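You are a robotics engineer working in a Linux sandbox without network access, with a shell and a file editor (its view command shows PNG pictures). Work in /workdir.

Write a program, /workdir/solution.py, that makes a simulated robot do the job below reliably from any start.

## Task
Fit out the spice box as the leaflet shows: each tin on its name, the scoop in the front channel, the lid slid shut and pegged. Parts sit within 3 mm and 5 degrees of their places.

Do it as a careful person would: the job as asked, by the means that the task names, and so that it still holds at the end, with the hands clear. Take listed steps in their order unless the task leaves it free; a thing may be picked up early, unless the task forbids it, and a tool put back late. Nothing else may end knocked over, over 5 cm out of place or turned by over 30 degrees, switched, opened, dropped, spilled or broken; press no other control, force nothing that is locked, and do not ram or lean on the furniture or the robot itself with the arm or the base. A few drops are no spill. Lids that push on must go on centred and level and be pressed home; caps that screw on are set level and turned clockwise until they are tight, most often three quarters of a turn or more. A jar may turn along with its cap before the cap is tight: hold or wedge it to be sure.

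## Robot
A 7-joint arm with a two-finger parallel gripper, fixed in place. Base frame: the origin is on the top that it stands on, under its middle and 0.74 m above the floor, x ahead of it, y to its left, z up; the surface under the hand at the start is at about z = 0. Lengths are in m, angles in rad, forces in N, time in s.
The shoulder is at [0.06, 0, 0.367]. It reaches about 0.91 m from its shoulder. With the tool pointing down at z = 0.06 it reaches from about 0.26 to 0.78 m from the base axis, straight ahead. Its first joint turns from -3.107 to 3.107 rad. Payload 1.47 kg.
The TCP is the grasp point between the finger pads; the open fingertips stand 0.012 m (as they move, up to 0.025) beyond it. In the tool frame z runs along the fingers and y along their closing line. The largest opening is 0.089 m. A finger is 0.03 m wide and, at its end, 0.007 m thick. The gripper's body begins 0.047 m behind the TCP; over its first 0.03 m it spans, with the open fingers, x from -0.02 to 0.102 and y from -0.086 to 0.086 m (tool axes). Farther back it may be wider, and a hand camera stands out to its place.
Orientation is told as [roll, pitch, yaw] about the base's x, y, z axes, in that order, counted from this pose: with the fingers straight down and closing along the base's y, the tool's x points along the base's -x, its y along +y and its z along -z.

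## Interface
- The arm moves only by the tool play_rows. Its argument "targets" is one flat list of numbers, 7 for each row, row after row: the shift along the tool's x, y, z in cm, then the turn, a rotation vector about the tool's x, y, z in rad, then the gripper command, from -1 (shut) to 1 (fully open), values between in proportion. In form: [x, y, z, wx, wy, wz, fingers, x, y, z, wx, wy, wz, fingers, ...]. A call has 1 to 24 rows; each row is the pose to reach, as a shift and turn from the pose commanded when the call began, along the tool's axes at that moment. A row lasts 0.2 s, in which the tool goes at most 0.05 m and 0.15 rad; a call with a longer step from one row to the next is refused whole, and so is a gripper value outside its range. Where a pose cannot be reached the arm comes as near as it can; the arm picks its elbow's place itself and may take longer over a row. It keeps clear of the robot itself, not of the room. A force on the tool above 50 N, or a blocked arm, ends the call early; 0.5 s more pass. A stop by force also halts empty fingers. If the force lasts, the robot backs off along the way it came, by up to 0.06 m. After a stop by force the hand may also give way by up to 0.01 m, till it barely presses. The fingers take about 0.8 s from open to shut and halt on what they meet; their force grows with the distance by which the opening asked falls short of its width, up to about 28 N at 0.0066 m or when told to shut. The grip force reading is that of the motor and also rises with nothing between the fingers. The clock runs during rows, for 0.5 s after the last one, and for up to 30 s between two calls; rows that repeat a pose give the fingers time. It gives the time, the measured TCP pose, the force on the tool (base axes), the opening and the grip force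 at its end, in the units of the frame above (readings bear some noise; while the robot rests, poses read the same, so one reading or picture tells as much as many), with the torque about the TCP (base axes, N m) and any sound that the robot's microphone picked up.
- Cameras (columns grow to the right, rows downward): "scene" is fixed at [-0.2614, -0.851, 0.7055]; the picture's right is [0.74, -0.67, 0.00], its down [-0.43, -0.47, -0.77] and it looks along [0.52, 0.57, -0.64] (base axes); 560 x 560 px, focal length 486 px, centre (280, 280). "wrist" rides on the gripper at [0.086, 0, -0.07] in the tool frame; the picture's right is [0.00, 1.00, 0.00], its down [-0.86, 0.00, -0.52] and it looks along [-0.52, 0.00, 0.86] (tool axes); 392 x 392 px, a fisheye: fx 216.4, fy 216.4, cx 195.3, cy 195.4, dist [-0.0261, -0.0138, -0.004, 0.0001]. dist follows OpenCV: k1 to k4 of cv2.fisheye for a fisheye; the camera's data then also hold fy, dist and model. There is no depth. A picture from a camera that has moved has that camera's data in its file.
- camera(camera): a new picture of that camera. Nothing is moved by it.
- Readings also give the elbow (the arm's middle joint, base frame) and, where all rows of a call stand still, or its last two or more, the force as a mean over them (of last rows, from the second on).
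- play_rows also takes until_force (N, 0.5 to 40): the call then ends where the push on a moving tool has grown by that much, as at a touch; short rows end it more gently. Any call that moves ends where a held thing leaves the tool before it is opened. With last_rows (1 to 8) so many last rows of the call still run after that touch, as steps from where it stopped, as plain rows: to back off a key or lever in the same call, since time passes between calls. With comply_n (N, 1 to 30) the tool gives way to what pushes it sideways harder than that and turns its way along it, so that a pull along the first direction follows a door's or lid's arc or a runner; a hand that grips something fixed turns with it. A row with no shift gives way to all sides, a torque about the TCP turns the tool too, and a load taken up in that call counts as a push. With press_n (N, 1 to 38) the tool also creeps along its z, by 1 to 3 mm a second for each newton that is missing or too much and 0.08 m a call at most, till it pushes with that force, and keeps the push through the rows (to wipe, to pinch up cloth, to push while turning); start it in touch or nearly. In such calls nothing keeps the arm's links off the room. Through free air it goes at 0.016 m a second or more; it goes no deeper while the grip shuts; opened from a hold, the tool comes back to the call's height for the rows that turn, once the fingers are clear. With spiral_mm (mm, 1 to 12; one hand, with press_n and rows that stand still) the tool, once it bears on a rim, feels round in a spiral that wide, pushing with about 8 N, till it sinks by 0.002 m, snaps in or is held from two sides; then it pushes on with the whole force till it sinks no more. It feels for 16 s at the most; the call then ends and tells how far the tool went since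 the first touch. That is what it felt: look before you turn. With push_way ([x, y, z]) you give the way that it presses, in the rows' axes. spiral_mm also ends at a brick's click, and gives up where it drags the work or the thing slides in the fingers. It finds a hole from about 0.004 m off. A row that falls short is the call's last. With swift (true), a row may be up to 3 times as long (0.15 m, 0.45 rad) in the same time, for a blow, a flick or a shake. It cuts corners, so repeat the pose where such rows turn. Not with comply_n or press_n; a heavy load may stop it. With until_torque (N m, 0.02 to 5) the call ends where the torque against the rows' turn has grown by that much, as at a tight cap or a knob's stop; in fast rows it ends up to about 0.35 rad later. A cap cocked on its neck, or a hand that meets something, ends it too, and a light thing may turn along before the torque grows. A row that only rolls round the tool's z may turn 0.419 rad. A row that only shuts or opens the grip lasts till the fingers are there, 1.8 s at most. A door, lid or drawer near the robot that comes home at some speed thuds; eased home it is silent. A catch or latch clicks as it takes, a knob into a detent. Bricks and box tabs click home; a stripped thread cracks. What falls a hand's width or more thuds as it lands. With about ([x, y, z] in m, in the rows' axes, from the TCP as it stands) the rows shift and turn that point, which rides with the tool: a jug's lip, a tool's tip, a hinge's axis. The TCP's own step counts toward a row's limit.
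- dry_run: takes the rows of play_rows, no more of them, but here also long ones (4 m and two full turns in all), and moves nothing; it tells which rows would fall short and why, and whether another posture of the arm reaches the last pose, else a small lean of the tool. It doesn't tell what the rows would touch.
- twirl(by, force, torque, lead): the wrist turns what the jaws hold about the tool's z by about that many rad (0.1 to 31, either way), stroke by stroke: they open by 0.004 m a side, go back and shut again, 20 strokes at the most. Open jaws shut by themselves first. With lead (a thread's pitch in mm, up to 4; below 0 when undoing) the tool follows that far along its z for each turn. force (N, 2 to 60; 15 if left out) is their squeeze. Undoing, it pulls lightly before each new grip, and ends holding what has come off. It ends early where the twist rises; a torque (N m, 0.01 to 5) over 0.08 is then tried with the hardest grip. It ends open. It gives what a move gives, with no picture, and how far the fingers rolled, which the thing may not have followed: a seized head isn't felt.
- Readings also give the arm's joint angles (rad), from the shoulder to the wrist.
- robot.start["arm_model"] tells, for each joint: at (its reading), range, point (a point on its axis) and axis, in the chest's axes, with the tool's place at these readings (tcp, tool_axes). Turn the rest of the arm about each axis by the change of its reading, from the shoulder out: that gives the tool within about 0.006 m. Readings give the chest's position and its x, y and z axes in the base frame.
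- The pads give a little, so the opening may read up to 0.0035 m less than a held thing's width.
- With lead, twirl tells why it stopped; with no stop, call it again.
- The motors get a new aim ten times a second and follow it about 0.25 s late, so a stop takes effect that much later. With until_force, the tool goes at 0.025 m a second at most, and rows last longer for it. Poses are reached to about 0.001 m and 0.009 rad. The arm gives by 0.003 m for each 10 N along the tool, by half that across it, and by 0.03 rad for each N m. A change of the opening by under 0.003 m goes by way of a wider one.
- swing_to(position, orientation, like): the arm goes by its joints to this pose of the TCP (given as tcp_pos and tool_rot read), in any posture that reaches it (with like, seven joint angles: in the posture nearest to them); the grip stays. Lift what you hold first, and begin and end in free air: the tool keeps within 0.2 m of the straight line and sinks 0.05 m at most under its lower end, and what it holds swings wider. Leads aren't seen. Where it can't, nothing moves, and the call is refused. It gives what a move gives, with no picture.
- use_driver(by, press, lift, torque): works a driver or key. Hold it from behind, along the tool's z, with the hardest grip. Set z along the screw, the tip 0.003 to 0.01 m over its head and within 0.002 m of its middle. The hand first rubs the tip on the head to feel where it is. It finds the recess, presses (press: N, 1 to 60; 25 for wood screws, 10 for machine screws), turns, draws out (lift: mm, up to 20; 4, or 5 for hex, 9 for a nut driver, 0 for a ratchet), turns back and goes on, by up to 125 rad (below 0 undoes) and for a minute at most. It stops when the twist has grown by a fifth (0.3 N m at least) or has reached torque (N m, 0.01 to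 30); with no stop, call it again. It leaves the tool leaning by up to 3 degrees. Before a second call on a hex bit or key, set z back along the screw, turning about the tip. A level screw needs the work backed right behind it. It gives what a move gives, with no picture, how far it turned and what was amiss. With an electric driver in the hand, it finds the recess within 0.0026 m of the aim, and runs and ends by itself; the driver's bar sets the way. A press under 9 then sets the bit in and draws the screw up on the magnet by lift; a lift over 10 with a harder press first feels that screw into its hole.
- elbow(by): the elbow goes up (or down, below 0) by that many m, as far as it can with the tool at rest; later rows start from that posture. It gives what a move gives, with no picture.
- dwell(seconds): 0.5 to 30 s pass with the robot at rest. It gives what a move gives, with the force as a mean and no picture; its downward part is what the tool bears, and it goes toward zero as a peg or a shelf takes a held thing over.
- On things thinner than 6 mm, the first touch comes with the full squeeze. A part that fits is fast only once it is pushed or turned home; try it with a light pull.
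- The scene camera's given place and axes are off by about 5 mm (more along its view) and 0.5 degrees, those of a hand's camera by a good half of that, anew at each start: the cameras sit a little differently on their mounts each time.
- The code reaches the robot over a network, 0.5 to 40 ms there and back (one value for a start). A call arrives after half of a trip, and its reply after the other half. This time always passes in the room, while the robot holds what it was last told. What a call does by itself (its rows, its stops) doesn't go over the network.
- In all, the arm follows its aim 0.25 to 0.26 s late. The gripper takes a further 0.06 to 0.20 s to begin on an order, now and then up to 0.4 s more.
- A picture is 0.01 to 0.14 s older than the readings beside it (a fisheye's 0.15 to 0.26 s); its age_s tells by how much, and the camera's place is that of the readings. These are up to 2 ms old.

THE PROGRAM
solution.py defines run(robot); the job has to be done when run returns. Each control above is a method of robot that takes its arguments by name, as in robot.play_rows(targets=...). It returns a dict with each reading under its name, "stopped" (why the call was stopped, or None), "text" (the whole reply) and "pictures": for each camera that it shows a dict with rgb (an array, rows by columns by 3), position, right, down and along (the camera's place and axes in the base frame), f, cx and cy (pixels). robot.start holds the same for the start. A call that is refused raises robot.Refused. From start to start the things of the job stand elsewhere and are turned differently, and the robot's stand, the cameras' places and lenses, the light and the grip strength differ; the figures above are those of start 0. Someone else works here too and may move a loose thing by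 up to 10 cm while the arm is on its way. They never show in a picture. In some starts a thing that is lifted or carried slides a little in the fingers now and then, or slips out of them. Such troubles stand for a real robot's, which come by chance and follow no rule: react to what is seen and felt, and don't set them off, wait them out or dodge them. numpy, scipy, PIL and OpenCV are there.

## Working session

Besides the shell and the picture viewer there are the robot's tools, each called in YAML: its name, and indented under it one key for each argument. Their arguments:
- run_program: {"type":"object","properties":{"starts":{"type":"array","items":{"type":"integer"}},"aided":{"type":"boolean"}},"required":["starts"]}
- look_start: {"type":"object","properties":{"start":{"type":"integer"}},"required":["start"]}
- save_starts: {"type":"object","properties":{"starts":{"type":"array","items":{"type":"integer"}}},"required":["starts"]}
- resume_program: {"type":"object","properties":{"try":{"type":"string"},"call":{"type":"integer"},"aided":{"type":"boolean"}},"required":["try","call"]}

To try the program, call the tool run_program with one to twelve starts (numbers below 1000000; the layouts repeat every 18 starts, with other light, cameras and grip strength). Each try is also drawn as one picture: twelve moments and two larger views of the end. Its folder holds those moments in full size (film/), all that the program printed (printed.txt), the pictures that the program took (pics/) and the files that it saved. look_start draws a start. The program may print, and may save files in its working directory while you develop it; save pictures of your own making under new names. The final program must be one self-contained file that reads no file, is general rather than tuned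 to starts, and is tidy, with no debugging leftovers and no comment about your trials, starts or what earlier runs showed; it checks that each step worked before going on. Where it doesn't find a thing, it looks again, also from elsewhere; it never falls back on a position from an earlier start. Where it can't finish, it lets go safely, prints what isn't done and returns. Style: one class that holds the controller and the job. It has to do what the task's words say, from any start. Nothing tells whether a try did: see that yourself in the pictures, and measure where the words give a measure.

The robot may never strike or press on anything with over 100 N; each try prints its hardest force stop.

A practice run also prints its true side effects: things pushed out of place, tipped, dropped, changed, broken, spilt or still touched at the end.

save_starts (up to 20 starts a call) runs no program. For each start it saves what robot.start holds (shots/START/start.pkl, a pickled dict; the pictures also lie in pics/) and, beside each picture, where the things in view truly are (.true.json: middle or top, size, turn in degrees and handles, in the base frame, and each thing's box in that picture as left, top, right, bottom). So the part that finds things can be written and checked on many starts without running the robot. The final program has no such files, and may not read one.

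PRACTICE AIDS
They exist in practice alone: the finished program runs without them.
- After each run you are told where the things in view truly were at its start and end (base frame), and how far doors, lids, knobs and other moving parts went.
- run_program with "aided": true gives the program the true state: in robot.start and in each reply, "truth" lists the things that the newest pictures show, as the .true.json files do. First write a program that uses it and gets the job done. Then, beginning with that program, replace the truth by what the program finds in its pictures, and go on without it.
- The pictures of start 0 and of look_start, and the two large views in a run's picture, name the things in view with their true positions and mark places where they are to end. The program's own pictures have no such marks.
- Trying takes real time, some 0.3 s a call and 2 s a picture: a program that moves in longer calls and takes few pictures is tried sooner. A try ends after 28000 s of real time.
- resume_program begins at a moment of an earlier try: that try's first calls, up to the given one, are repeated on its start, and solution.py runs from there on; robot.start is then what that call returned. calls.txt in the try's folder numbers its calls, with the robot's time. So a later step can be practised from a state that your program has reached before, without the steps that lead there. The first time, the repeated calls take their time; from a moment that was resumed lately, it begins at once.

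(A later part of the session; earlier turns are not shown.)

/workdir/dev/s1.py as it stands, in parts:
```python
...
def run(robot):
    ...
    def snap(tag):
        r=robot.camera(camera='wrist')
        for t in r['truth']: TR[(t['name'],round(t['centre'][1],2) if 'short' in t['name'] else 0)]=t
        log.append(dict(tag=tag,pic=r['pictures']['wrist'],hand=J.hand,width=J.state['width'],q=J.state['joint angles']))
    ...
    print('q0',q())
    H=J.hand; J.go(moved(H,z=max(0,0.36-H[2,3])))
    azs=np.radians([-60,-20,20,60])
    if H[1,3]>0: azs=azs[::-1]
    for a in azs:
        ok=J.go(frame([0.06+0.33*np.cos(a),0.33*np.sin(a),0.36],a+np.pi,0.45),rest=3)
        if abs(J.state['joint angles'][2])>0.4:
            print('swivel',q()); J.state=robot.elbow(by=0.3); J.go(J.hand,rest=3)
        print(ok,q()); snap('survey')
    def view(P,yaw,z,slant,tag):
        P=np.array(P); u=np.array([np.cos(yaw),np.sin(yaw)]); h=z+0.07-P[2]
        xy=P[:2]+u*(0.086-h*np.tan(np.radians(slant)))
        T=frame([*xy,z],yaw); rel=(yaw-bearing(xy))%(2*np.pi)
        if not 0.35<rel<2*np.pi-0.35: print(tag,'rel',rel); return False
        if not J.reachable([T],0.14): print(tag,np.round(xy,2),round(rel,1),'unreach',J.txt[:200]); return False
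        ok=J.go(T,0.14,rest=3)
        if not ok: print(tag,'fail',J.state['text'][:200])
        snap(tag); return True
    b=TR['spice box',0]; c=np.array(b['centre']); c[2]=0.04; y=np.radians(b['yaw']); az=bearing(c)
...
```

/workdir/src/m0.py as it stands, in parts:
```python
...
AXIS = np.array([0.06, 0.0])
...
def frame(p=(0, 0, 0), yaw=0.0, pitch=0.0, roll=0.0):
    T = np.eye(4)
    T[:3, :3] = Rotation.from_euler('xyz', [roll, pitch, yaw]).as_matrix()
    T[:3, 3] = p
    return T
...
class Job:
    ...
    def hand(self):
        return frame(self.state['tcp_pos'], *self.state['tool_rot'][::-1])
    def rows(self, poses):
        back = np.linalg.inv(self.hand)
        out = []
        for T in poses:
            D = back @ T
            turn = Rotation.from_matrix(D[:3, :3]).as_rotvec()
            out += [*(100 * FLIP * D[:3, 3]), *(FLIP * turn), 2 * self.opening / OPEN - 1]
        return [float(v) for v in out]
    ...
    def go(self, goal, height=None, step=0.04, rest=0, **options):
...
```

```bash
cd /workdir; cat > dev/kin.py <<'E'
import numpy as np, pickle
from scipy.spatial.transform import Rotation as Rot
M=pickle.load(open('/workdir/shots/2/start.pkl','rb'))['arm_model']
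def fk(q):
    T=np.eye(4); pts=[]
    for a,p,d in zip(M['axis'],M['point'],np.array(q)-M['at']):
        pts.append((T@np.r_[p,1])[:3]+[0,0,.3669])
        S=np.eye(4); S[:3,:3]=Rot.from_rotvec(np.array(a)/np.linalg.norm(a)*d).as_matrix(); S[:3,3]=p-S[:3,:3]@p; T=T@S
    return (T@np.r_[M['tcp'],1])[:3]+[0,0,.3669],T[:3,:3]@np.array(M['tool_axes']).T,np.array(pts)
if __name__=='__main__':
    p,R,pts=fk(np.zeros(7)); print(p.round(4),R.round(3),pts.round(4))
    for s in (18,20):
        L,_=pickle.load(open(f'/workdir/runs/010_start{s}/log.pkl','rb'))
        for l in L:
            p,R,pts=fk(l['q']); H=l['hand']; rel=(np.arctan2(H[1,0],H[0,0])-np.arctan2(H[1,3],H[0,3]-.06))%(2*np.pi)
            print(l['tag'][:8],H[:3,3].round(2),'rel',int(np.degrees(rel)),np.round(l['q'],1),'elb',pts[3].round(2))
E
python dev/kin.py
```

```text
[-0.041  -0.      1.2493] [[-1.  0. -0.]
 [-0. -1.  0.]
 [-0.  0.  1.]] [[ 0.06    0.      0.3669]
 [ 0.06    0.      0.3669]
 [ 0.06    0.      0.66  ]
 [ 0.1125  0.      0.6599]
 [ 0.0349 -0.      1.0025]
 [ 0.0349 -0.      1.0025]
 [-0.041  -0.      1.0995]]
survey [ 0.23 -0.29  0.36] rel 179 [-0.6 -1.  -0.4  2.8 -0.5  0.9  0.4] elb [-0.12  0.1   0.58]
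survey [ 0.37 -0.11  0.36] rel 179 [-0.1 -0.9 -0.2  2.8 -0.3  0.8  0.2] elb [-0.14  0.01  0.59]
survey [0.37 0.11 0.35] rel 180 [ 0.4 -0.9 -0.1  2.8 -0.1  0.8  0. ] elb [-0.12 -0.08  0.59]
survey [0.22 0.28 0.36] rel 179 [ 0.9 -0.9  0.1  2.8  0.1  0.8 -0.1] elb [-0.06 -0.16  0.59]
box [ 0.28 -0.31  0.16] rel 130 [-0.7  0.  -0.2  2.6  0.   0.6  0.8] elb [ 0.09 -0.05  0.66]
box [ 0.25 -0.27  0.24] rel 179 [-0.7 -0.4 -0.3  2.7 -0.1  0.8  0.1] elb [0.01 0.02 0.66]
box [ 0.23 -0.3   0.16] rel 235 [-0.5 -0.1 -0.5  2.7 -0.1  0.5 -0.9] elb [ 0.07 -0.03  0.66]
box [ 0.29 -0.29  0.2 ] rel 297 [-0.4 -0.1 -0.5  2.6 -0.1  0.7 -2. ] elb [ 0.05 -0.03  0.66]
cumin ti [0.24 0.   0.15] rel 268 [ 0.6 -1.1 -1.1  3.2 -1.1  1.1 -0.9] elb [-0.11 -0.19  0.52]
cumin ti [0.25 0.06 0.11] rel 250 [ 1.1 -0.7 -1.2  3.1 -1.2  0.7 -0.5] elb [ 0.02 -0.18  0.6 ]
turmeric [ 0.22 -0.07  0.15] rel 269 [ 0.3 -1.4 -1.2  3.2 -1.2  1.4 -0.8] elb [-0.2  -0.13  0.43]
turmeric [ 0.25 -0.01  0.11] rel 249 [ 0.8 -1.2 -1.5  3.1 -1.5  1.2 -0.4] elb [-0.09 -0.23  0.49]
spice sc [ 0.25 -0.04  0.2 ] rel 180 [ 0.5 -1.3 -0.9  3.1 -0.9  1.3  0.6] elb [-0.16 -0.17  0.48]
salt tin [ 0.2  -0.15  0.15] rel 266 [ 0.1 -1.4 -1.3  3.  -1.3  1.5 -0.7] elb [-0.22 -0.08  0.42]
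salt tin [ 0.25 -0.11  0.12] rel 249 [ 0.5 -1.3 -1.5  3.  -1.5  1.3 -0.3] elb [-0.16 -0.19  0.45]
short di [ 0.36 -0.44  0.15] rel 145 [ 1.1 -1.2 -1.8  1.9 -1.2  1.3  1.3] elb [-0.02 -0.27  0.47]
short di [ 0.36 -0.5   0.12] rel 148 [ 1.2 -1.3 -1.8  1.6 -1.3  1.3  1.2] elb [ 0.01 -0.28  0.44]
sliding  [ 0.16 -0.49  0.15] rel 167 [ 0.6 -1.2 -1.7  2.  -1.3  1.3  1. ] elb [-0.14 -0.2   0.47]
sliding  [ 0.16 -0.55  0.16] rel 169 [ 0.7 -1.2 -1.8  1.8 -1.2  1.3  0.9] elb [-0.11 -0.22  0.46]
long div [ 0.3  -0.51  0.15] rel 154 [ 1.  -1.2 -1.8  1.8 -1.2  1.3  1.1] elb [-0.04 -0.26  0.46]
long div [ 0.3  -0.57  0.12] rel 157 [ 1.2 -1.3 -1.9  1.5 -1.3  1.3  1. ] elb [-0.   -0.28  0.43]
short di [ 0.36 -0.58  0.15] rel 152 [ 1.4 -1.3 -1.8  1.3 -1.2  1.4  1. ] elb [ 0.05 -0.29  0.43]
short di [ 0.36 -0.64  0.12] rel 155 [ 1.6 -1.4 -1.9  0.8 -1.2  1.4  0.8] elb [ 0.12 -0.29  0.39]
lid peg [ 0.09 -0.67  0.15] rel 254 [ 1.  -1.4 -1.8  1.2 -1.3  1.4 -0.8] elb [-0.06 -0.27  0.42]
lid peg [ 0.16 -0.68  0.12] rel 249 [ 1.2 -1.4 -1.8  1.  -1.3  1.4 -0.8] elb [-0.   -0.29  0.39]
survey [0.22 0.29 0.36] rel 180 [ 0.7 -0.9  0.3  2.8  0.4  0.8 -0.3] elb [-0.1  -0.12  0.58]
survey [0.37 0.11 0.36] rel 179 [ 0.2 -0.9  0.1  2.8  0.2  0.8 -0.1] elb [-0.13 -0.03  0.59]
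survey [ 0.37 -0.11  0.36] rel 179 [-0.3 -0.9 -0.   2.8 -0.   0.8  0. ] elb [-0.12  0.06  0.59]
survey [ 0.22 -0.29  0.36] rel 180 [-0.8 -0.9 -0.2  2.8 -0.2  0.8  0.2] elb [-0.08  0.14  0.59]
box [0.24 0.23 0.2 ] rel 53 [ 0.  -0.7  1.   2.8  0.7  0.9  1.7] elb [-0.1   0.04  0.62]
box [0.25 0.19 0.16] rel 130 [ 0.2 -0.4  0.7  2.9  0.5  0.6  0.5] elb [-0.03  0.02  0.65]
box [0.21 0.16 0.24] rel 180 [ 0.4 -0.9  0.4  3.   0.3  1.1 -0.3] elb [-0.13 -0.07  0.58]
box [0.25 0.15 0.16] rel 238 [ 0.5 -0.5  0.2  3.   0.1  0.6 -1.1] elb [-0.02 -0.04  0.65]
box [0.23 0.2  0.2 ] rel 296 [ 0.8 -0.6  0.   2.9  0.   0.7 -2. ] elb [-0.02 -0.08  0.64]
cumin ti [0.34 0.58 0.15] rel 255 [ 1.   0.8  0.1  1.4 -0.1  0.9 -1.3] elb [0.18 0.21 0.54]
cumin ti [0.3  0.62 0.12] rel 249 [ 1.1  0.9  0.1  1.3 -0.1  0.9 -1.2] elb [0.17 0.24 0.5 ]
spice sc [0.17 0.51 0.15] rel 174 [ 1.4  0.4 -0.1  2.   0.1  0.7  0. ] elb [0.09 0.17 0.61]
spice sc [0.19 0.57 0.11] rel 175 [ 1.4  0.7 -0.1  1.8  0.1  0.7  0.1] elb [0.1  0.22 0.57]
turmeric [0.32 0.5  0.15] rel 256 [ 1.   0.5  0.1  1.9 -0.1  0.8 -1.3] elb [0.16 0.17 0.59]
turmeric [0.27 0.54 0.11] rel 250 [ 1.1  0.7  0.1  1.8 -0.1  0.7 -1.2] elb [0.16 0.2  0.57]
salt tin [0.3  0.41 0.15] rel 257 [ 0.9  0.3  0.1  2.2 -0.1  0.6 -1.3] elb [0.14 0.11 0.63]
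salt tin [0.26 0.45 0.11] rel 249 [ 1.   0.4  0.1  2.2 -0.1  0.6 -1.1] elb [0.14 0.15 0.61]
short di [ 0.42 -0.04  0.15] rel 276 [ 0.3 -0.  -0.4  2.7 -0.   0.5 -1.7] elb [ 0.11 -0.01  0.66]
short di [0.42 0.02 0.12] rel 266 [ 0.5  0.1 -0.4  2.7  0.1  0.4 -1.6] elb [0.14 0.02 0.65]
sliding  [ 0.22 -0.08  0.15] rel 297 [ 0.2 -1.2 -1.2  3.2 -1.2  1.2 -1.4] elb [-0.2  -0.1   0.48]
sliding  [ 0.22 -0.02  0.16] rel 278 [ 0.7 -2.  -1.4  3.2 -1.4  2.  -0.9] elb [-0.12 -0.21  0.25]
long div [ 0.35 -0.11  0.15] rel 290 [ 1.1 -1.6 -1.5  2.7 -1.5  1.7 -1. ] elb [-0.03 -0.28  0.35]
long div [ 0.36 -0.05  0.12] rel 279 [ 1.2 -1.6 -1.6  2.7 -1.6  1.6 -0.8] elb [ 0.01 -0.29  0.35]
short di [ 0.42 -0.18  0.15] rel 296 [ 1.2 -1.6 -1.5  2.4 -1.5  1.7 -1.1] elb [ 0.01 -0.29  0.36]
short di [ 0.42 -0.12  0.11] rel 288 [ 1.3 -1.6 -1.6  2.5 -1.6  1.6 -1. ] elb [ 0.03 -0.3   0.35]
lid peg [ 0.17 -0.21  0.15] rel 263 [ 0.1 -1.7 -1.4  2.9 -1.5  1.7 -0.5] elb [-0.23 -0.07  0.33]
lid peg [ 0.22 -0.19  0.11] rel 250 [ 0.3 -1.7 -1.6  2.9 -1.6  1.6 -0.3] elb [-0.2  -0.14  0.34]
```

```bash
cd /workdir; python - <<'E'
import re
s=open('src/m0.py').read()
s=s.replace("""        out = []
        for T in poses:
            D = back @ T
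            turn = Rotation.from_matrix(D[:3, :3]).as_rotvec()
""","""        out, turn = [], np.zeros(3)
        for T in poses:
            D = back @ T
            short = Rotation.from_matrix(D[:3, :3]).as_rotvec()
            long = short * (1 - 2 * np.pi / max(np.linalg.norm(short), 1e-6))
            turn = min(short, long, key=lambda w: np.linalg.norm(w - turn)) if short.any() else short
""").replace("< 0.004","< 0.015")
open('src/m0.py','w').write(s)
s=open('dev/s1.py').read()
s=s.replace("        T=frame([*xy,z],yaw);","        r=np.hypot(*(xy-AXIS)); xy=AXIS+(xy-AXIS)*max(1,0.24/r)\n        T=frame([*xy,z],yaw);")
s=s.replace("        snap(tag); return True","""        if abs(J.state['joint angles'][2])>0.6:
            a=q(); t=J.state['t']; J.state=robot.elbow(by=0.3); print('elbow',a[1:3],q()[1:3],round(J.state['t']-t,1),np.round(J.hand[:3,3]-T[:3,3],3)); J.go(J.hand,rest=3)
        snap(tag); return True""").replace("print(ok,q()); ","").replace("J.txt[:200]","J.txt[17:120]")
open('dev/s1.py','w').write(s)
E
cat src/m0.py dev/s1.py > solution.py
```

```text
(no output)
```

run_program:
  starts: [19,21,22,23,24,25,26,27]
  aided: true

```text
start 19: the program ran to its end; ended at 84 s after 88 calls; force stops 0; side effects: none; picture: runs/011_start19/film.png
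truly, at the start (base frame, m): spice box middle [0.296, 0.128, 0.035], turned -90.0 degrees; long divider middle [0.353, -0.13, 0.032], turned -93.0 degrees; short divider middle [0.417, -0.063, 0.032], turned -93.0 degrees; short divider middle [0.409, -0.203, 0.032], turned -93.0 degrees; turmeric tin middle [0.297, 0.386, 0.033], turned -72.0 degrees; chilli tin middle [0.385, 0.308, 0.033], turned -90.0 degrees; cumin tin middle [0.293, 0.468, 0.033], turned -81.0 degrees; kokum tin middle [0.381, 0.377, 0.033], turned -120.0 degrees; salt tin middle [0.3, 0.304, 0.033], turned -63.0 degrees; coriander tin middle [0.378, 0.471, 0.033], turned -108.0 degrees; spice scoop middle [0.212, 0.383, 0.022], turned -88.0 degrees; sliding lid middle [0.217, -0.099, 0.024], turned -93.0 degrees; lid peg middle [0.269, -0.336, 0.018], turned -102.0 degrees; divider board middle [0.288, -0.127, 0.016], turned -93.0 degrees
truly, at the end (base frame, m): spice box middle [0.296, 0.128, 0.035], turned -90.0 degrees; long divider middle [0.353, -0.13, 0.032], turned -93.0 degrees; short divider middle [0.417, -0.063, 0.032], turned -93.0 degrees; short divider middle [0.409, -0.203, 0.032], turned -93.0 degrees; turmeric tin middle [0.297, 0.386, 0.033], turned -72.0 degrees; chilli tin middle [0.385, 0.308, 0.033], turned -90.0 degrees; cumin tin middle [0.293, 0.468, 0.033], turned -81.0 degrees; kokum tin middle [0.381, 0.377, 0.033], turned -120.0 degrees; salt tin middle [0.3, 0.304, 0.033], turned -63.0 degrees; coriander tin middle [0.378, 0.471, 0.033], turned -108.0 degrees; spice scoop middle [0.212, 0.383, 0.022], turned -88.0 degrees; sliding lid middle [0.217, -0.099, 0.024], turned -93.0 degrees; lid peg middle [0.269, -0.336, 0.018], turned -102.0 degrees; divider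 board middle [0.288, -0.127, 0.016], turned -93.0 degrees
q0 [-1.2, -0.2, 0.8, 2.1, 0.2, 1.2, 2.7]
elbow [-0.6, 0.9] [-0.4, 0.4] 1.3 [ 0.    -0.001 -0.001]
elbow [0.1, -1.1] [0.1, -1.1] 0.9 [-0.     0.002 -0.   ]
elbow [0.2, -0.9] [0.2, -0.6] 1.2 [ 0.     0.    -0.001]
elbow [-0.5, -0.8] [-0.4, -0.2] 1.3 [-0.001 -0.001 -0.   ]
[-0.6, 0.2, -0.4, 2.5, 0.2, 0.4, -1.4] 83.8

start 21: the program ran to its end; ended at 78 s after 85 calls; force stops 0; side effects: none; picture: runs/011_start21/film.png
truly, at the start (base frame, m): spice box middle [0.264, 0.293, 0.035], turned -93.0 degrees; long divider middle [0.364, 0.011, 0.032], turned -91.0 degrees; short divider middle [0.426, 0.08, 0.032], turned -91.0 degrees; short divider middle [0.423, -0.06, 0.032], turned -91.0 degrees; turmeric tin middle [0.26, 0.562, 0.033], turned -69.0 degrees; chilli tin middle [0.352, 0.488, 0.033], turned -87.0 degrees; cumin tin middle [0.253, 0.644, 0.033], turned -78.0 degrees; kokum tin middle [0.345, 0.569, 0.033], turned -96.0 degrees; salt tin middle [0.268, 0.48, 0.033], turned -60.0 degrees; coriander tin middle [0.338, 0.651, 0.033], turned -105.0 degrees; spice scoop middle [0.176, 0.554, 0.022], turned -85.0 degrees; sliding lid middle [0.228, 0.038, 0.024], turned -91.0 degrees; lid peg middle [0.217, -0.19, 0.018], turned 179.0 degrees; divider board middle [0.299, 0.013, 0.016], turned -91.0 degrees; spice box leaflet middle [0.557, 0.378, 0.133], turned -89.0 degrees
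truly, at the end (base frame, m): spice box middle [0.264, 0.293, 0.035], turned -93.0 degrees; long divider middle [0.364, 0.011, 0.032], turned -91.0 degrees; short divider middle [0.426, 0.08, 0.032], turned -91.0 degrees; short divider middle [0.423, -0.06, 0.032], turned -91.0 degrees; turmeric tin middle [0.26, 0.562, 0.033], turned -69.0 degrees; chilli tin middle [0.352, 0.488, 0.033], turned -87.0 degrees; cumin tin middle [0.253, 0.644, 0.033], turned -78.0 degrees; kokum tin middle [0.345, 0.569, 0.033], turned -96.0 degrees; salt tin middle [0.268, 0.48, 0.033], turned -60.0 degrees; coriander tin middle [0.338, 0.651, 0.033], turned -105.0 degrees; spice scoop middle [0.176, 0.554, 0.022], turned -85.0 degrees; sliding lid middle [0.228, 0.038, 0.024], turned -91.0 degrees; lid peg middle [0.217, -0.19, 0.018], turned 179.0 degrees; divider board middle [0.299, 0.013, 0.016], turned -91.0 degrees
q0 [1.4, -0.8, -1.1, 2.3, -0.7, 1.4, -2.5]
swivel [-0.5, -1.0, -0.4, 2.8, -0.6, 0.9, 0.4]
elbow [-0.2, 1.1] [-0.2, 1.1] 0.9 [-0.    -0.001  0.001]
elbow [-0.1, 0.9] [-0.1, 0.9] 0.9 [-0.002  0.002 -0.001]
[-0.5, -0.2, -0.5, 3.0, -0.3, 0.3, -1.0] 77.5

start 22: the program ran to its end; ended at 84 s after 88 calls; force stops 0; side effects: none; picture: runs/011_start22/film.png
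truly, at the start (base frame, m): spice box middle [0.287, 0.159, 0.035], turned -85.0 degrees; long divider middle [0.404, -0.099, 0.032], turned -89.0 degrees; short divider middle [0.463, -0.028, 0.032], turned -89.0 degrees; short divider middle [0.465, -0.168, 0.032], turned -89.0 degrees; turmeric tin middle [0.338, 0.449, 0.033], turned 160.0 degrees; chilli tin middle [0.392, 0.349, 0.033], turned -103.0 degrees; cumin tin middle [0.353, 0.522, 0.033], turned -30.0 degrees; kokum tin middle [0.421, 0.42, 0.033], turned -179.0 degrees; salt tin middle [0.296, 0.369, 0.033], turned -156.0 degrees; coriander tin middle [0.424, 0.51, 0.033], turned -121.0 degrees; spice scoop middle [0.241, 0.462, 0.022], turned -101.0 degrees; sliding lid middle [0.267, -0.078, 0.024], turned -89.0 degrees; lid peg middle [0.252, -0.263, 0.018], turned 81.0 degrees; divider board middle [0.339, -0.1, 0.016], turned -89.0 degrees
truly, at the end (base frame, m): spice box middle [0.287, 0.159, 0.035], turned -85.0 degrees; long divider middle [0.404, -0.099, 0.032], turned -89.0 degrees; short divider middle [0.463, -0.028, 0.032], turned -89.0 degrees; short divider middle [0.465, -0.168, 0.032], turned -89.0 degrees; turmeric tin middle [0.338, 0.449, 0.033], turned 160.0 degrees; chilli tin middle [0.392, 0.349, 0.033], turned -103.0 degrees; cumin tin middle [0.353, 0.522, 0.033], turned -30.0 degrees; kokum tin middle [0.421, 0.42, 0.033], turned -179.0 degrees; salt tin middle [0.296, 0.369, 0.033], turned -156.0 degrees; coriander tin middle [0.424, 0.51, 0.033], turned -121.0 degrees; spice scoop middle [0.241, 0.462, 0.022], turned -101.0 degrees; sliding lid middle [0.267, -0.078, 0.024], turned -89.0 degrees; lid peg middle [0.252, -0.263, 0.018], turned 81.0 degrees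; divider board middle [0.339, -0.1, 0.016], turned -89.0 degrees
q0 [-1.0, -0.2, 0.6, 2.1, 0.1, 1.2, 2.6]
elbow [-0.6, 0.9] [-0.4, 0.5] 1.2 [ 0. -0. -0.]
elbow [0.2, -0.9] [0.1, -0.3] 1.3 [-0.001  0.001  0.001]
elbow [-0.2, -0.8] [-0.2, -0.8] 0.8 [-0.     0.001  0.   ]
elbow [0.0, -0.7] [0.0, -0.7] 0.9 [ 0.001 -0.002  0.   ]
[-0.2, 0.0, -0.7, 2.8, 0.1, 0.3, -1.3] 83.9

start 23: the program ran to its end; ended at 84 s after 89 calls; force stops 0; side effects: none; picture: runs/011_start23/film.png
truly, at the start (base frame, m): spice box middle [0.274, 0.172, 0.035], turned -96.0 degrees; long divider middle [0.354, -0.086, 0.032], turned -90.0 degrees; short divider middle [0.415, -0.016, 0.032], turned -90.0 degrees; short divider middle [0.414, -0.156, 0.032], turned -90.0 degrees; turmeric tin middle [0.279, 0.457, 0.033], turned -57.0 degrees; chilli tin middle [0.384, 0.403, 0.033], turned -75.0 degrees; cumin tin middle [0.255, 0.536, 0.033], turned -66.0 degrees; kokum tin middle [0.36, 0.482, 0.033], turned -84.0 degrees; salt tin middle [0.302, 0.379, 0.033], turned -48.0 degrees; coriander tin middle [0.337, 0.56, 0.033], turned -93.0 degrees; spice scoop middle [0.212, 0.445, 0.021], turned 93.0 degrees; sliding lid middle [0.217, -0.061, 0.024], turned -90.0 degrees; lid peg middle [0.222, -0.281, 0.018], turned -67.0 degrees; spice box leaflet middle [0.566, 0.298, 0.133], turned -91.0 degrees; tin board middle [0.288, 0.46, 0.008], turned -73.0 degrees
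truly, at the end (base frame, m): spice box middle [0.274, 0.172, 0.035], turned -96.0 degrees; long divider middle [0.354, -0.086, 0.032], turned -90.0 degrees; short divider middle [0.415, -0.016, 0.032], turned -90.0 degrees; short divider middle [0.414, -0.156, 0.032], turned -90.0 degrees; turmeric tin middle [0.279, 0.457, 0.033], turned -57.0 degrees; chilli tin middle [0.384, 0.403, 0.033], turned -75.0 degrees; cumin tin middle [0.255, 0.536, 0.033], turned -66.0 degrees; kokum tin middle [0.36, 0.482, 0.033], turned -84.0 degrees; salt tin middle [0.302, 0.379, 0.033], turned -48.0 degrees; coriander tin middle [0.337, 0.56, 0.033], turned -93.0 degrees; spice scoop middle [0.212, 0.445, 0.021], turned 93.0 degrees; sliding lid middle [0.217, -0.061, 0.024], turned -90.0 degrees; lid peg middle [0.222, -0.281, 0.018], turned -67.0 degrees; divider board middle [0.289, -0.085, 0.016], turned -90.0 degrees
q0 [0.3, 0.1, 0.3, 2.1, -0.0, 1.0, -2.5]
swivel [0.4, -1.1, 0.6, 2.8, 0.7, 1.0, -0.6]
elbow [-0.6, 1.0] [-0.4, 0.5] 1.2 [0.002 0.001 0.002]
elbow [0.0, -1.0] [0.0, -1.0] 0.9 [-0.002 -0.001 -0.001]
elbow [0.2, -0.8] [0.2, -0.8] 0.9 [-0.     0.001  0.001]
elbow [-0.6, -1.0] [-0.4, -0.2] 1.5 [ 0.001  0.002 -0.002]
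[-0.6, 0.0, -0.4, 2.8, 0.0, 0.3, -1.3] 83.9

start 24: the program ran to its end; ended at 77 s after 85 calls; force stops 0; side effects: none; picture: runs/011_start24/film.png
truly, at the start (base frame, m): spice box middle [0.403, 0.068, 0.035], turned -141.0 degrees; long divider middle [0.289, -0.214, 0.032], turned -135.0 degrees; short divider middle [0.381, -0.207, 0.032], turned -135.0 degrees; short divider middle [0.282, -0.306, 0.032], turned -135.0 degrees; turmeric tin middle [0.633, 0.259, 0.033], turned -127.0 degrees; chilli tin middle [0.619, 0.142, 0.033], turned -145.0 degrees; cumin tin middle [0.698, 0.308, 0.033], turned -136.0 degrees; kokum tin middle [0.684, 0.191, 0.033], turned -154.0 degrees; salt tin middle [0.562, 0.193, 0.033], turned 15.0 degrees; coriander tin middle [0.772, 0.237, 0.033], turned 19.0 degrees; spice scoop middle [0.581, 0.327, 0.022], turned -143.0 degrees; sliding lid middle [0.209, -0.101, 0.024], turned -135.0 degrees; lid peg middle [0.109, -0.19, 0.029], turned -135.0 degrees; spice box leaflet middle [0.746, -0.038, 0.133], turned -136.0 degrees
truly, at the end (base frame, m): spice box middle [0.403, 0.068, 0.035], turned -141.0 degrees; long divider middle [0.289, -0.214, 0.032], turned -135.0 degrees; short divider middle [0.381, -0.207, 0.032], turned -135.0 degrees; short divider middle [0.282, -0.306, 0.032], turned -135.0 degrees; turmeric tin middle [0.633, 0.259, 0.033], turned -127.0 degrees; chilli tin middle [0.619, 0.142, 0.033], turned -145.0 degrees; cumin tin middle [0.698, 0.308, 0.033], turned -136.0 degrees; kokum tin middle [0.684, 0.191, 0.033], turned -154.0 degrees; salt tin middle [0.562, 0.193, 0.033], turned 15.0 degrees; coriander tin middle [0.772, 0.237, 0.033], turned 19.0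 degrees; spice scoop middle [0.581, 0.327, 0.022], turned -143.0 degrees; sliding lid middle [0.209, -0.101, 0.024], turned -135.0 degrees; lid peg middle [0.109, -0.19, 0.029], turned -135.0 degrees; divider board middle [0.243, -0.168, 0.016], turned -135.0 degrees
q0 [1.5, -0.7, -1.2, 2.1, -0.6, 1.4, -2.6]
swivel [-0.5, -1.0, -0.4, 2.8, -0.6, 0.9, 0.4]
elbow [-0.2, 0.8] [-0.2, 0.8] 0.8 [ 0.002 -0.002  0.002]
elbow [-0.1, 0.7] [-0.1, 0.7] 0.8 [-0.001 -0.     0.001]
[-1.0, 0.2, 0.1, 2.6, -0.0, 0.4, -1.7] 76.9

start 25: the program ran to its end; ended at 80 s after 87 calls; force stops 0; side effects: none; picture: runs/011_start25/film.png
truly, at the start (base frame, m): spice box middle [0.247, 0.242, 0.035], turned -91.0 degrees; long divider middle [0.355, -0.052, 0.032], turned -91.0 degrees; short divider middle [0.416, 0.018, 0.032], turned -91.0 degrees; short divider middle [0.414, -0.122, 0.032], turned -91.0 degrees; turmeric tin middle [0.281, 0.518, 0.033], turned -58.0 degrees; chilli tin middle [0.385, 0.463, 0.033], turned -76.0 degrees; cumin tin middle [0.258, 0.597, 0.033], turned -67.0 degrees; kokum tin middle [0.363, 0.541, 0.033], turned -85.0 degrees; salt tin middle [0.304, 0.439, 0.033], turned -49.0 degrees; coriander tin middle [0.34, 0.62, 0.033], turned -94.0 degrees; spice scoop middle [0.199, 0.495, 0.022], turned -74.0 degrees; sliding lid middle [0.218, -0.026, 0.024], turned -91.0 degrees; lid peg middle [0.226, -0.178, 0.017], turned 120.0 degrees; tin board middle [0.291, 0.521, 0.008], turned -74.0 degrees
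truly, at the end (base frame, m): spice box middle [0.247, 0.242, 0.035], turned -91.0 degrees; long divider middle [0.355, -0.052, 0.032], turned -91.0 degrees; short divider middle [0.416, 0.018, 0.032], turned -91.0 degrees; short divider middle [0.414, -0.122, 0.032], turned -91.0 degrees; turmeric tin middle [0.281, 0.518, 0.033], turned -58.0 degrees; chilli tin middle [0.385, 0.463, 0.033], turned -76.0 degrees; cumin tin middle [0.258, 0.597, 0.033], turned -67.0 degrees; kokum tin middle [0.363, 0.541, 0.033], turned -85.0 degrees; salt tin middle [0.304, 0.439, 0.033], turned -49.0 degrees; coriander tin middle [0.34, 0.62, 0.033], turned -94.0 degrees; spice scoop middle [0.199, 0.495, 0.022], turned -74.0 degrees; sliding lid middle [0.218, -0.026, 0.024], turned -91.0 degrees; lid peg middle [0.226, -0.178, 0.017], turned 120.0 degrees; divider board middle [0.29, -0.051, 0.016], turned -91.0 degrees
q0 [1.2, -0.2, 0.1, 2.4, 0.0, 1.0, -1.9]
elbow [-0.5, 1.1] [-0.3, 0.6] 1.3 [ 0.    -0.001  0.001]
elbow [-0.0, -0.8] [-0.0, -0.8] 0.9 [-0.002  0.     0.001]
elbow [0.1, -0.8] [0.1, -0.8] 0.8 [-0.001  0.     0.001]
elbow [-0.6, -0.9] [-0.4, -0.2] 1.4 [ 0.002 -0.    -0.002]
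[-0.7, -0.2, -0.2, 3.0, -0.1, 0.3, -1.1] 80.0

start 26: the program ran to its end; ended at 87 s after 91 calls; force stops 0; side effects: none; picture: runs/011_start26/film.png
truly, at the start (base frame, m): spice box middle [0.286, 0.236, 0.035], turned -97.0 degrees; long divider middle [0.402, -0.031, 0.032], turned -88.0 degrees; short divider middle [0.46, 0.041, 0.032], turned -88.0 degrees; short divider middle [0.464, -0.099, 0.032], turned -88.0 degrees; turmeric tin middle [0.328, 0.533, 0.033], turned -91.0 degrees; chilli tin middle [0.386, 0.43, 0.033], turned -109.0 degrees; cumin tin middle [0.352, 0.612, 0.033], turned -100.0 degrees; kokum tin middle [0.423, 0.512, 0.033], turned -50.0 degrees; salt tin middle [0.305, 0.455, 0.033], turned -82.0 degrees; coriander tin middle [0.433, 0.587, 0.033], turned -127.0 degrees; spice scoop middle [0.235, 0.552, 0.022], turned 42.0 degrees; sliding lid middle [0.264, -0.011, 0.024], turned -88.0 degrees; lid peg middle [0.26, -0.224, 0.018], turned -91.0 degrees; tin board middle [0.338, 0.53, 0.008], turned -107.0 degrees; spice box leaflet middle [0.612, 0.344, 0.133], turned -90.0 degrees; divider board middle [0.337, -0.033, 0.016], turned -88.0 degrees
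truly, at the end (base frame, m): spice box middle [0.286, 0.236, 0.035], turned -97.0 degrees; long divider middle [0.402, -0.031, 0.032], turned -88.0 degrees; short divider middle [0.46, 0.041, 0.032], turned -88.0 degrees; short divider middle [0.464, -0.099, 0.032], turned -88.0 degrees; turmeric tin middle [0.328, 0.533, 0.033], turned -91.0 degrees; chilli tin middle [0.386, 0.43, 0.033], turned -109.0 degrees; cumin tin middle [0.352, 0.612, 0.033], turned -100.0 degrees; kokum tin middle [0.423, 0.512, 0.033], turned -50.0 degrees; salt tin middle [0.305, 0.455, 0.033], turned -82.0 degrees; coriander tin middle [0.433, 0.587, 0.033], turned -127.0 degrees; spice scoop middle [0.235, 0.552, 0.022], turned 42.0 degrees; sliding lid middle [0.264, -0.011, 0.024], turned -88.0 degrees; lid peg middle [0.26, -0.224, 0.018], turned -91.0 degrees; divider board middle [0.337, -0.033, 0.016], turned -88.0 degrees
q0 [0.9, -0.4, 0.1, 2.6, 0.0, 1.0, -2.2]
swivel [0.5, -1.0, 0.4, 2.8, 0.6, 0.9, -0.4]
elbow [-0.3, 1.0] [-0.3, 0.8] 1.0 [-0.     0.002  0.004]
elbow [-0.0, -0.6] [-0.0, -0.6] 0.8 [-0.001 -0.001  0.002]
elbow [0.3, -0.6] [0.3, -0.6] 0.9 [0.002 0.    0.002]
elbow [-0.3, -0.9] [-0.3, -0.7] 1.0 [-0.002  0.001 -0.002]
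elbow [-0.0, -0.6] [-0.0, -0.6] 0.8 [ 0.    -0.001 -0.   ]
[-0.2, -0.0, -0.6, 2.9, -0.1, 0.3, -1.2] 86.5

start 27: the program ran to its end; ended at 94 s after 93 calls; force stops 0; side effects: none; picture: runs/011_start27/film.png
truly, at the start (base frame, m): spice box middle [0.313, 0.196, 0.035], turned -88.0 degrees; long divider middle [0.41, -0.098, 0.032], turned -90.0 degrees; short divider middle [0.47, -0.028, 0.032], turned -90.0 degrees; short divider middle [0.47, -0.168, 0.032], turned -90.0 degrees; turmeric tin middle [0.309, 0.484, 0.033], turned -69.0 degrees; chilli tin middle [0.401, 0.409, 0.033], turned -87.0 degrees; cumin tin middle [0.302, 0.566, 0.033], turned -78.0 degrees; kokum tin middle [0.394, 0.491, 0.033], turned -96.0 degrees; salt tin middle [0.299, 0.412, 0.033], turned -1.0 degrees; coriander tin middle [0.387, 0.573, 0.033], turned -105.0 degrees; spice scoop middle [0.224, 0.477, 0.022], turned -85.0 degrees; sliding lid middle [0.29, -0.054, 0.024], turned 97.0 degrees; lid peg middle [0.265, -0.207, 0.029], turned -90.0 degrees; spice box leaflet middle [0.606, 0.334, 0.133], turned -96.0 degrees; divider board middle [0.345, -0.097, 0.016], turned -90.0 degrees
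truly, at the end (base frame, m): spice box middle [0.313, 0.196, 0.035], turned -88.0 degrees; long divider middle [0.41, -0.098, 0.032], turned -90.0 degrees; short divider middle [0.47, -0.028, 0.032], turned -90.0 degrees; short divider middle [0.47, -0.168, 0.032], turned -90.0 degrees; turmeric tin middle [0.309, 0.484, 0.033], turned -69.0 degrees; chilli tin middle [0.401, 0.409, 0.033], turned -87.0 degrees; cumin tin middle [0.302, 0.566, 0.033], turned -78.0 degrees; kokum tin middle [0.394, 0.491, 0.033], turned -96.0 degrees; salt tin middle [0.299, 0.412, 0.033], turned -1.0 degrees; coriander tin middle [0.387, 0.573, 0.033], turned -105.0 degrees; spice scoop middle [0.224, 0.477, 0.022], turned -85.0 degrees; sliding lid middle [0.29, -0.054, 0.024], turned 97.0 degrees; lid peg middle [0.265, -0.207, 0.029], turned -90.0 degrees; divider board middle [0.345, -0.097, 0.016], turned -90.0 degrees
q0 [1.2, -0.6, -0.6, 2.4, -0.4, 1.3, -2.4]
elbow [-0.4, 1.1] [-0.3, 0.7] 1.1 [ 0.002 -0.001  0.001]
elbow [0.1, -1.0] [0.1, -1.0] 0.8 [ 0.001  0.001 -0.   ]
elbow [0.2, -0.9] [0.2, -0.9] 0.8 [-0.001 -0.     0.   ]
elbow [0.4, -0.8] [0.4, -0.7] 1.0 [ 0.001  0.    -0.   ]
elbow [0.4, -0.6] [0.3, -0.4] 1.0 [-0.001 -0.001  0.   ]
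elbow [-0.3, -0.6] [-0.3, -0.1] 1.2 [-0.     0.001 -0.002]
[-0.8, -0.1, -0.0, 2.9, -0.0, 0.3, -1.2] 94.4
```

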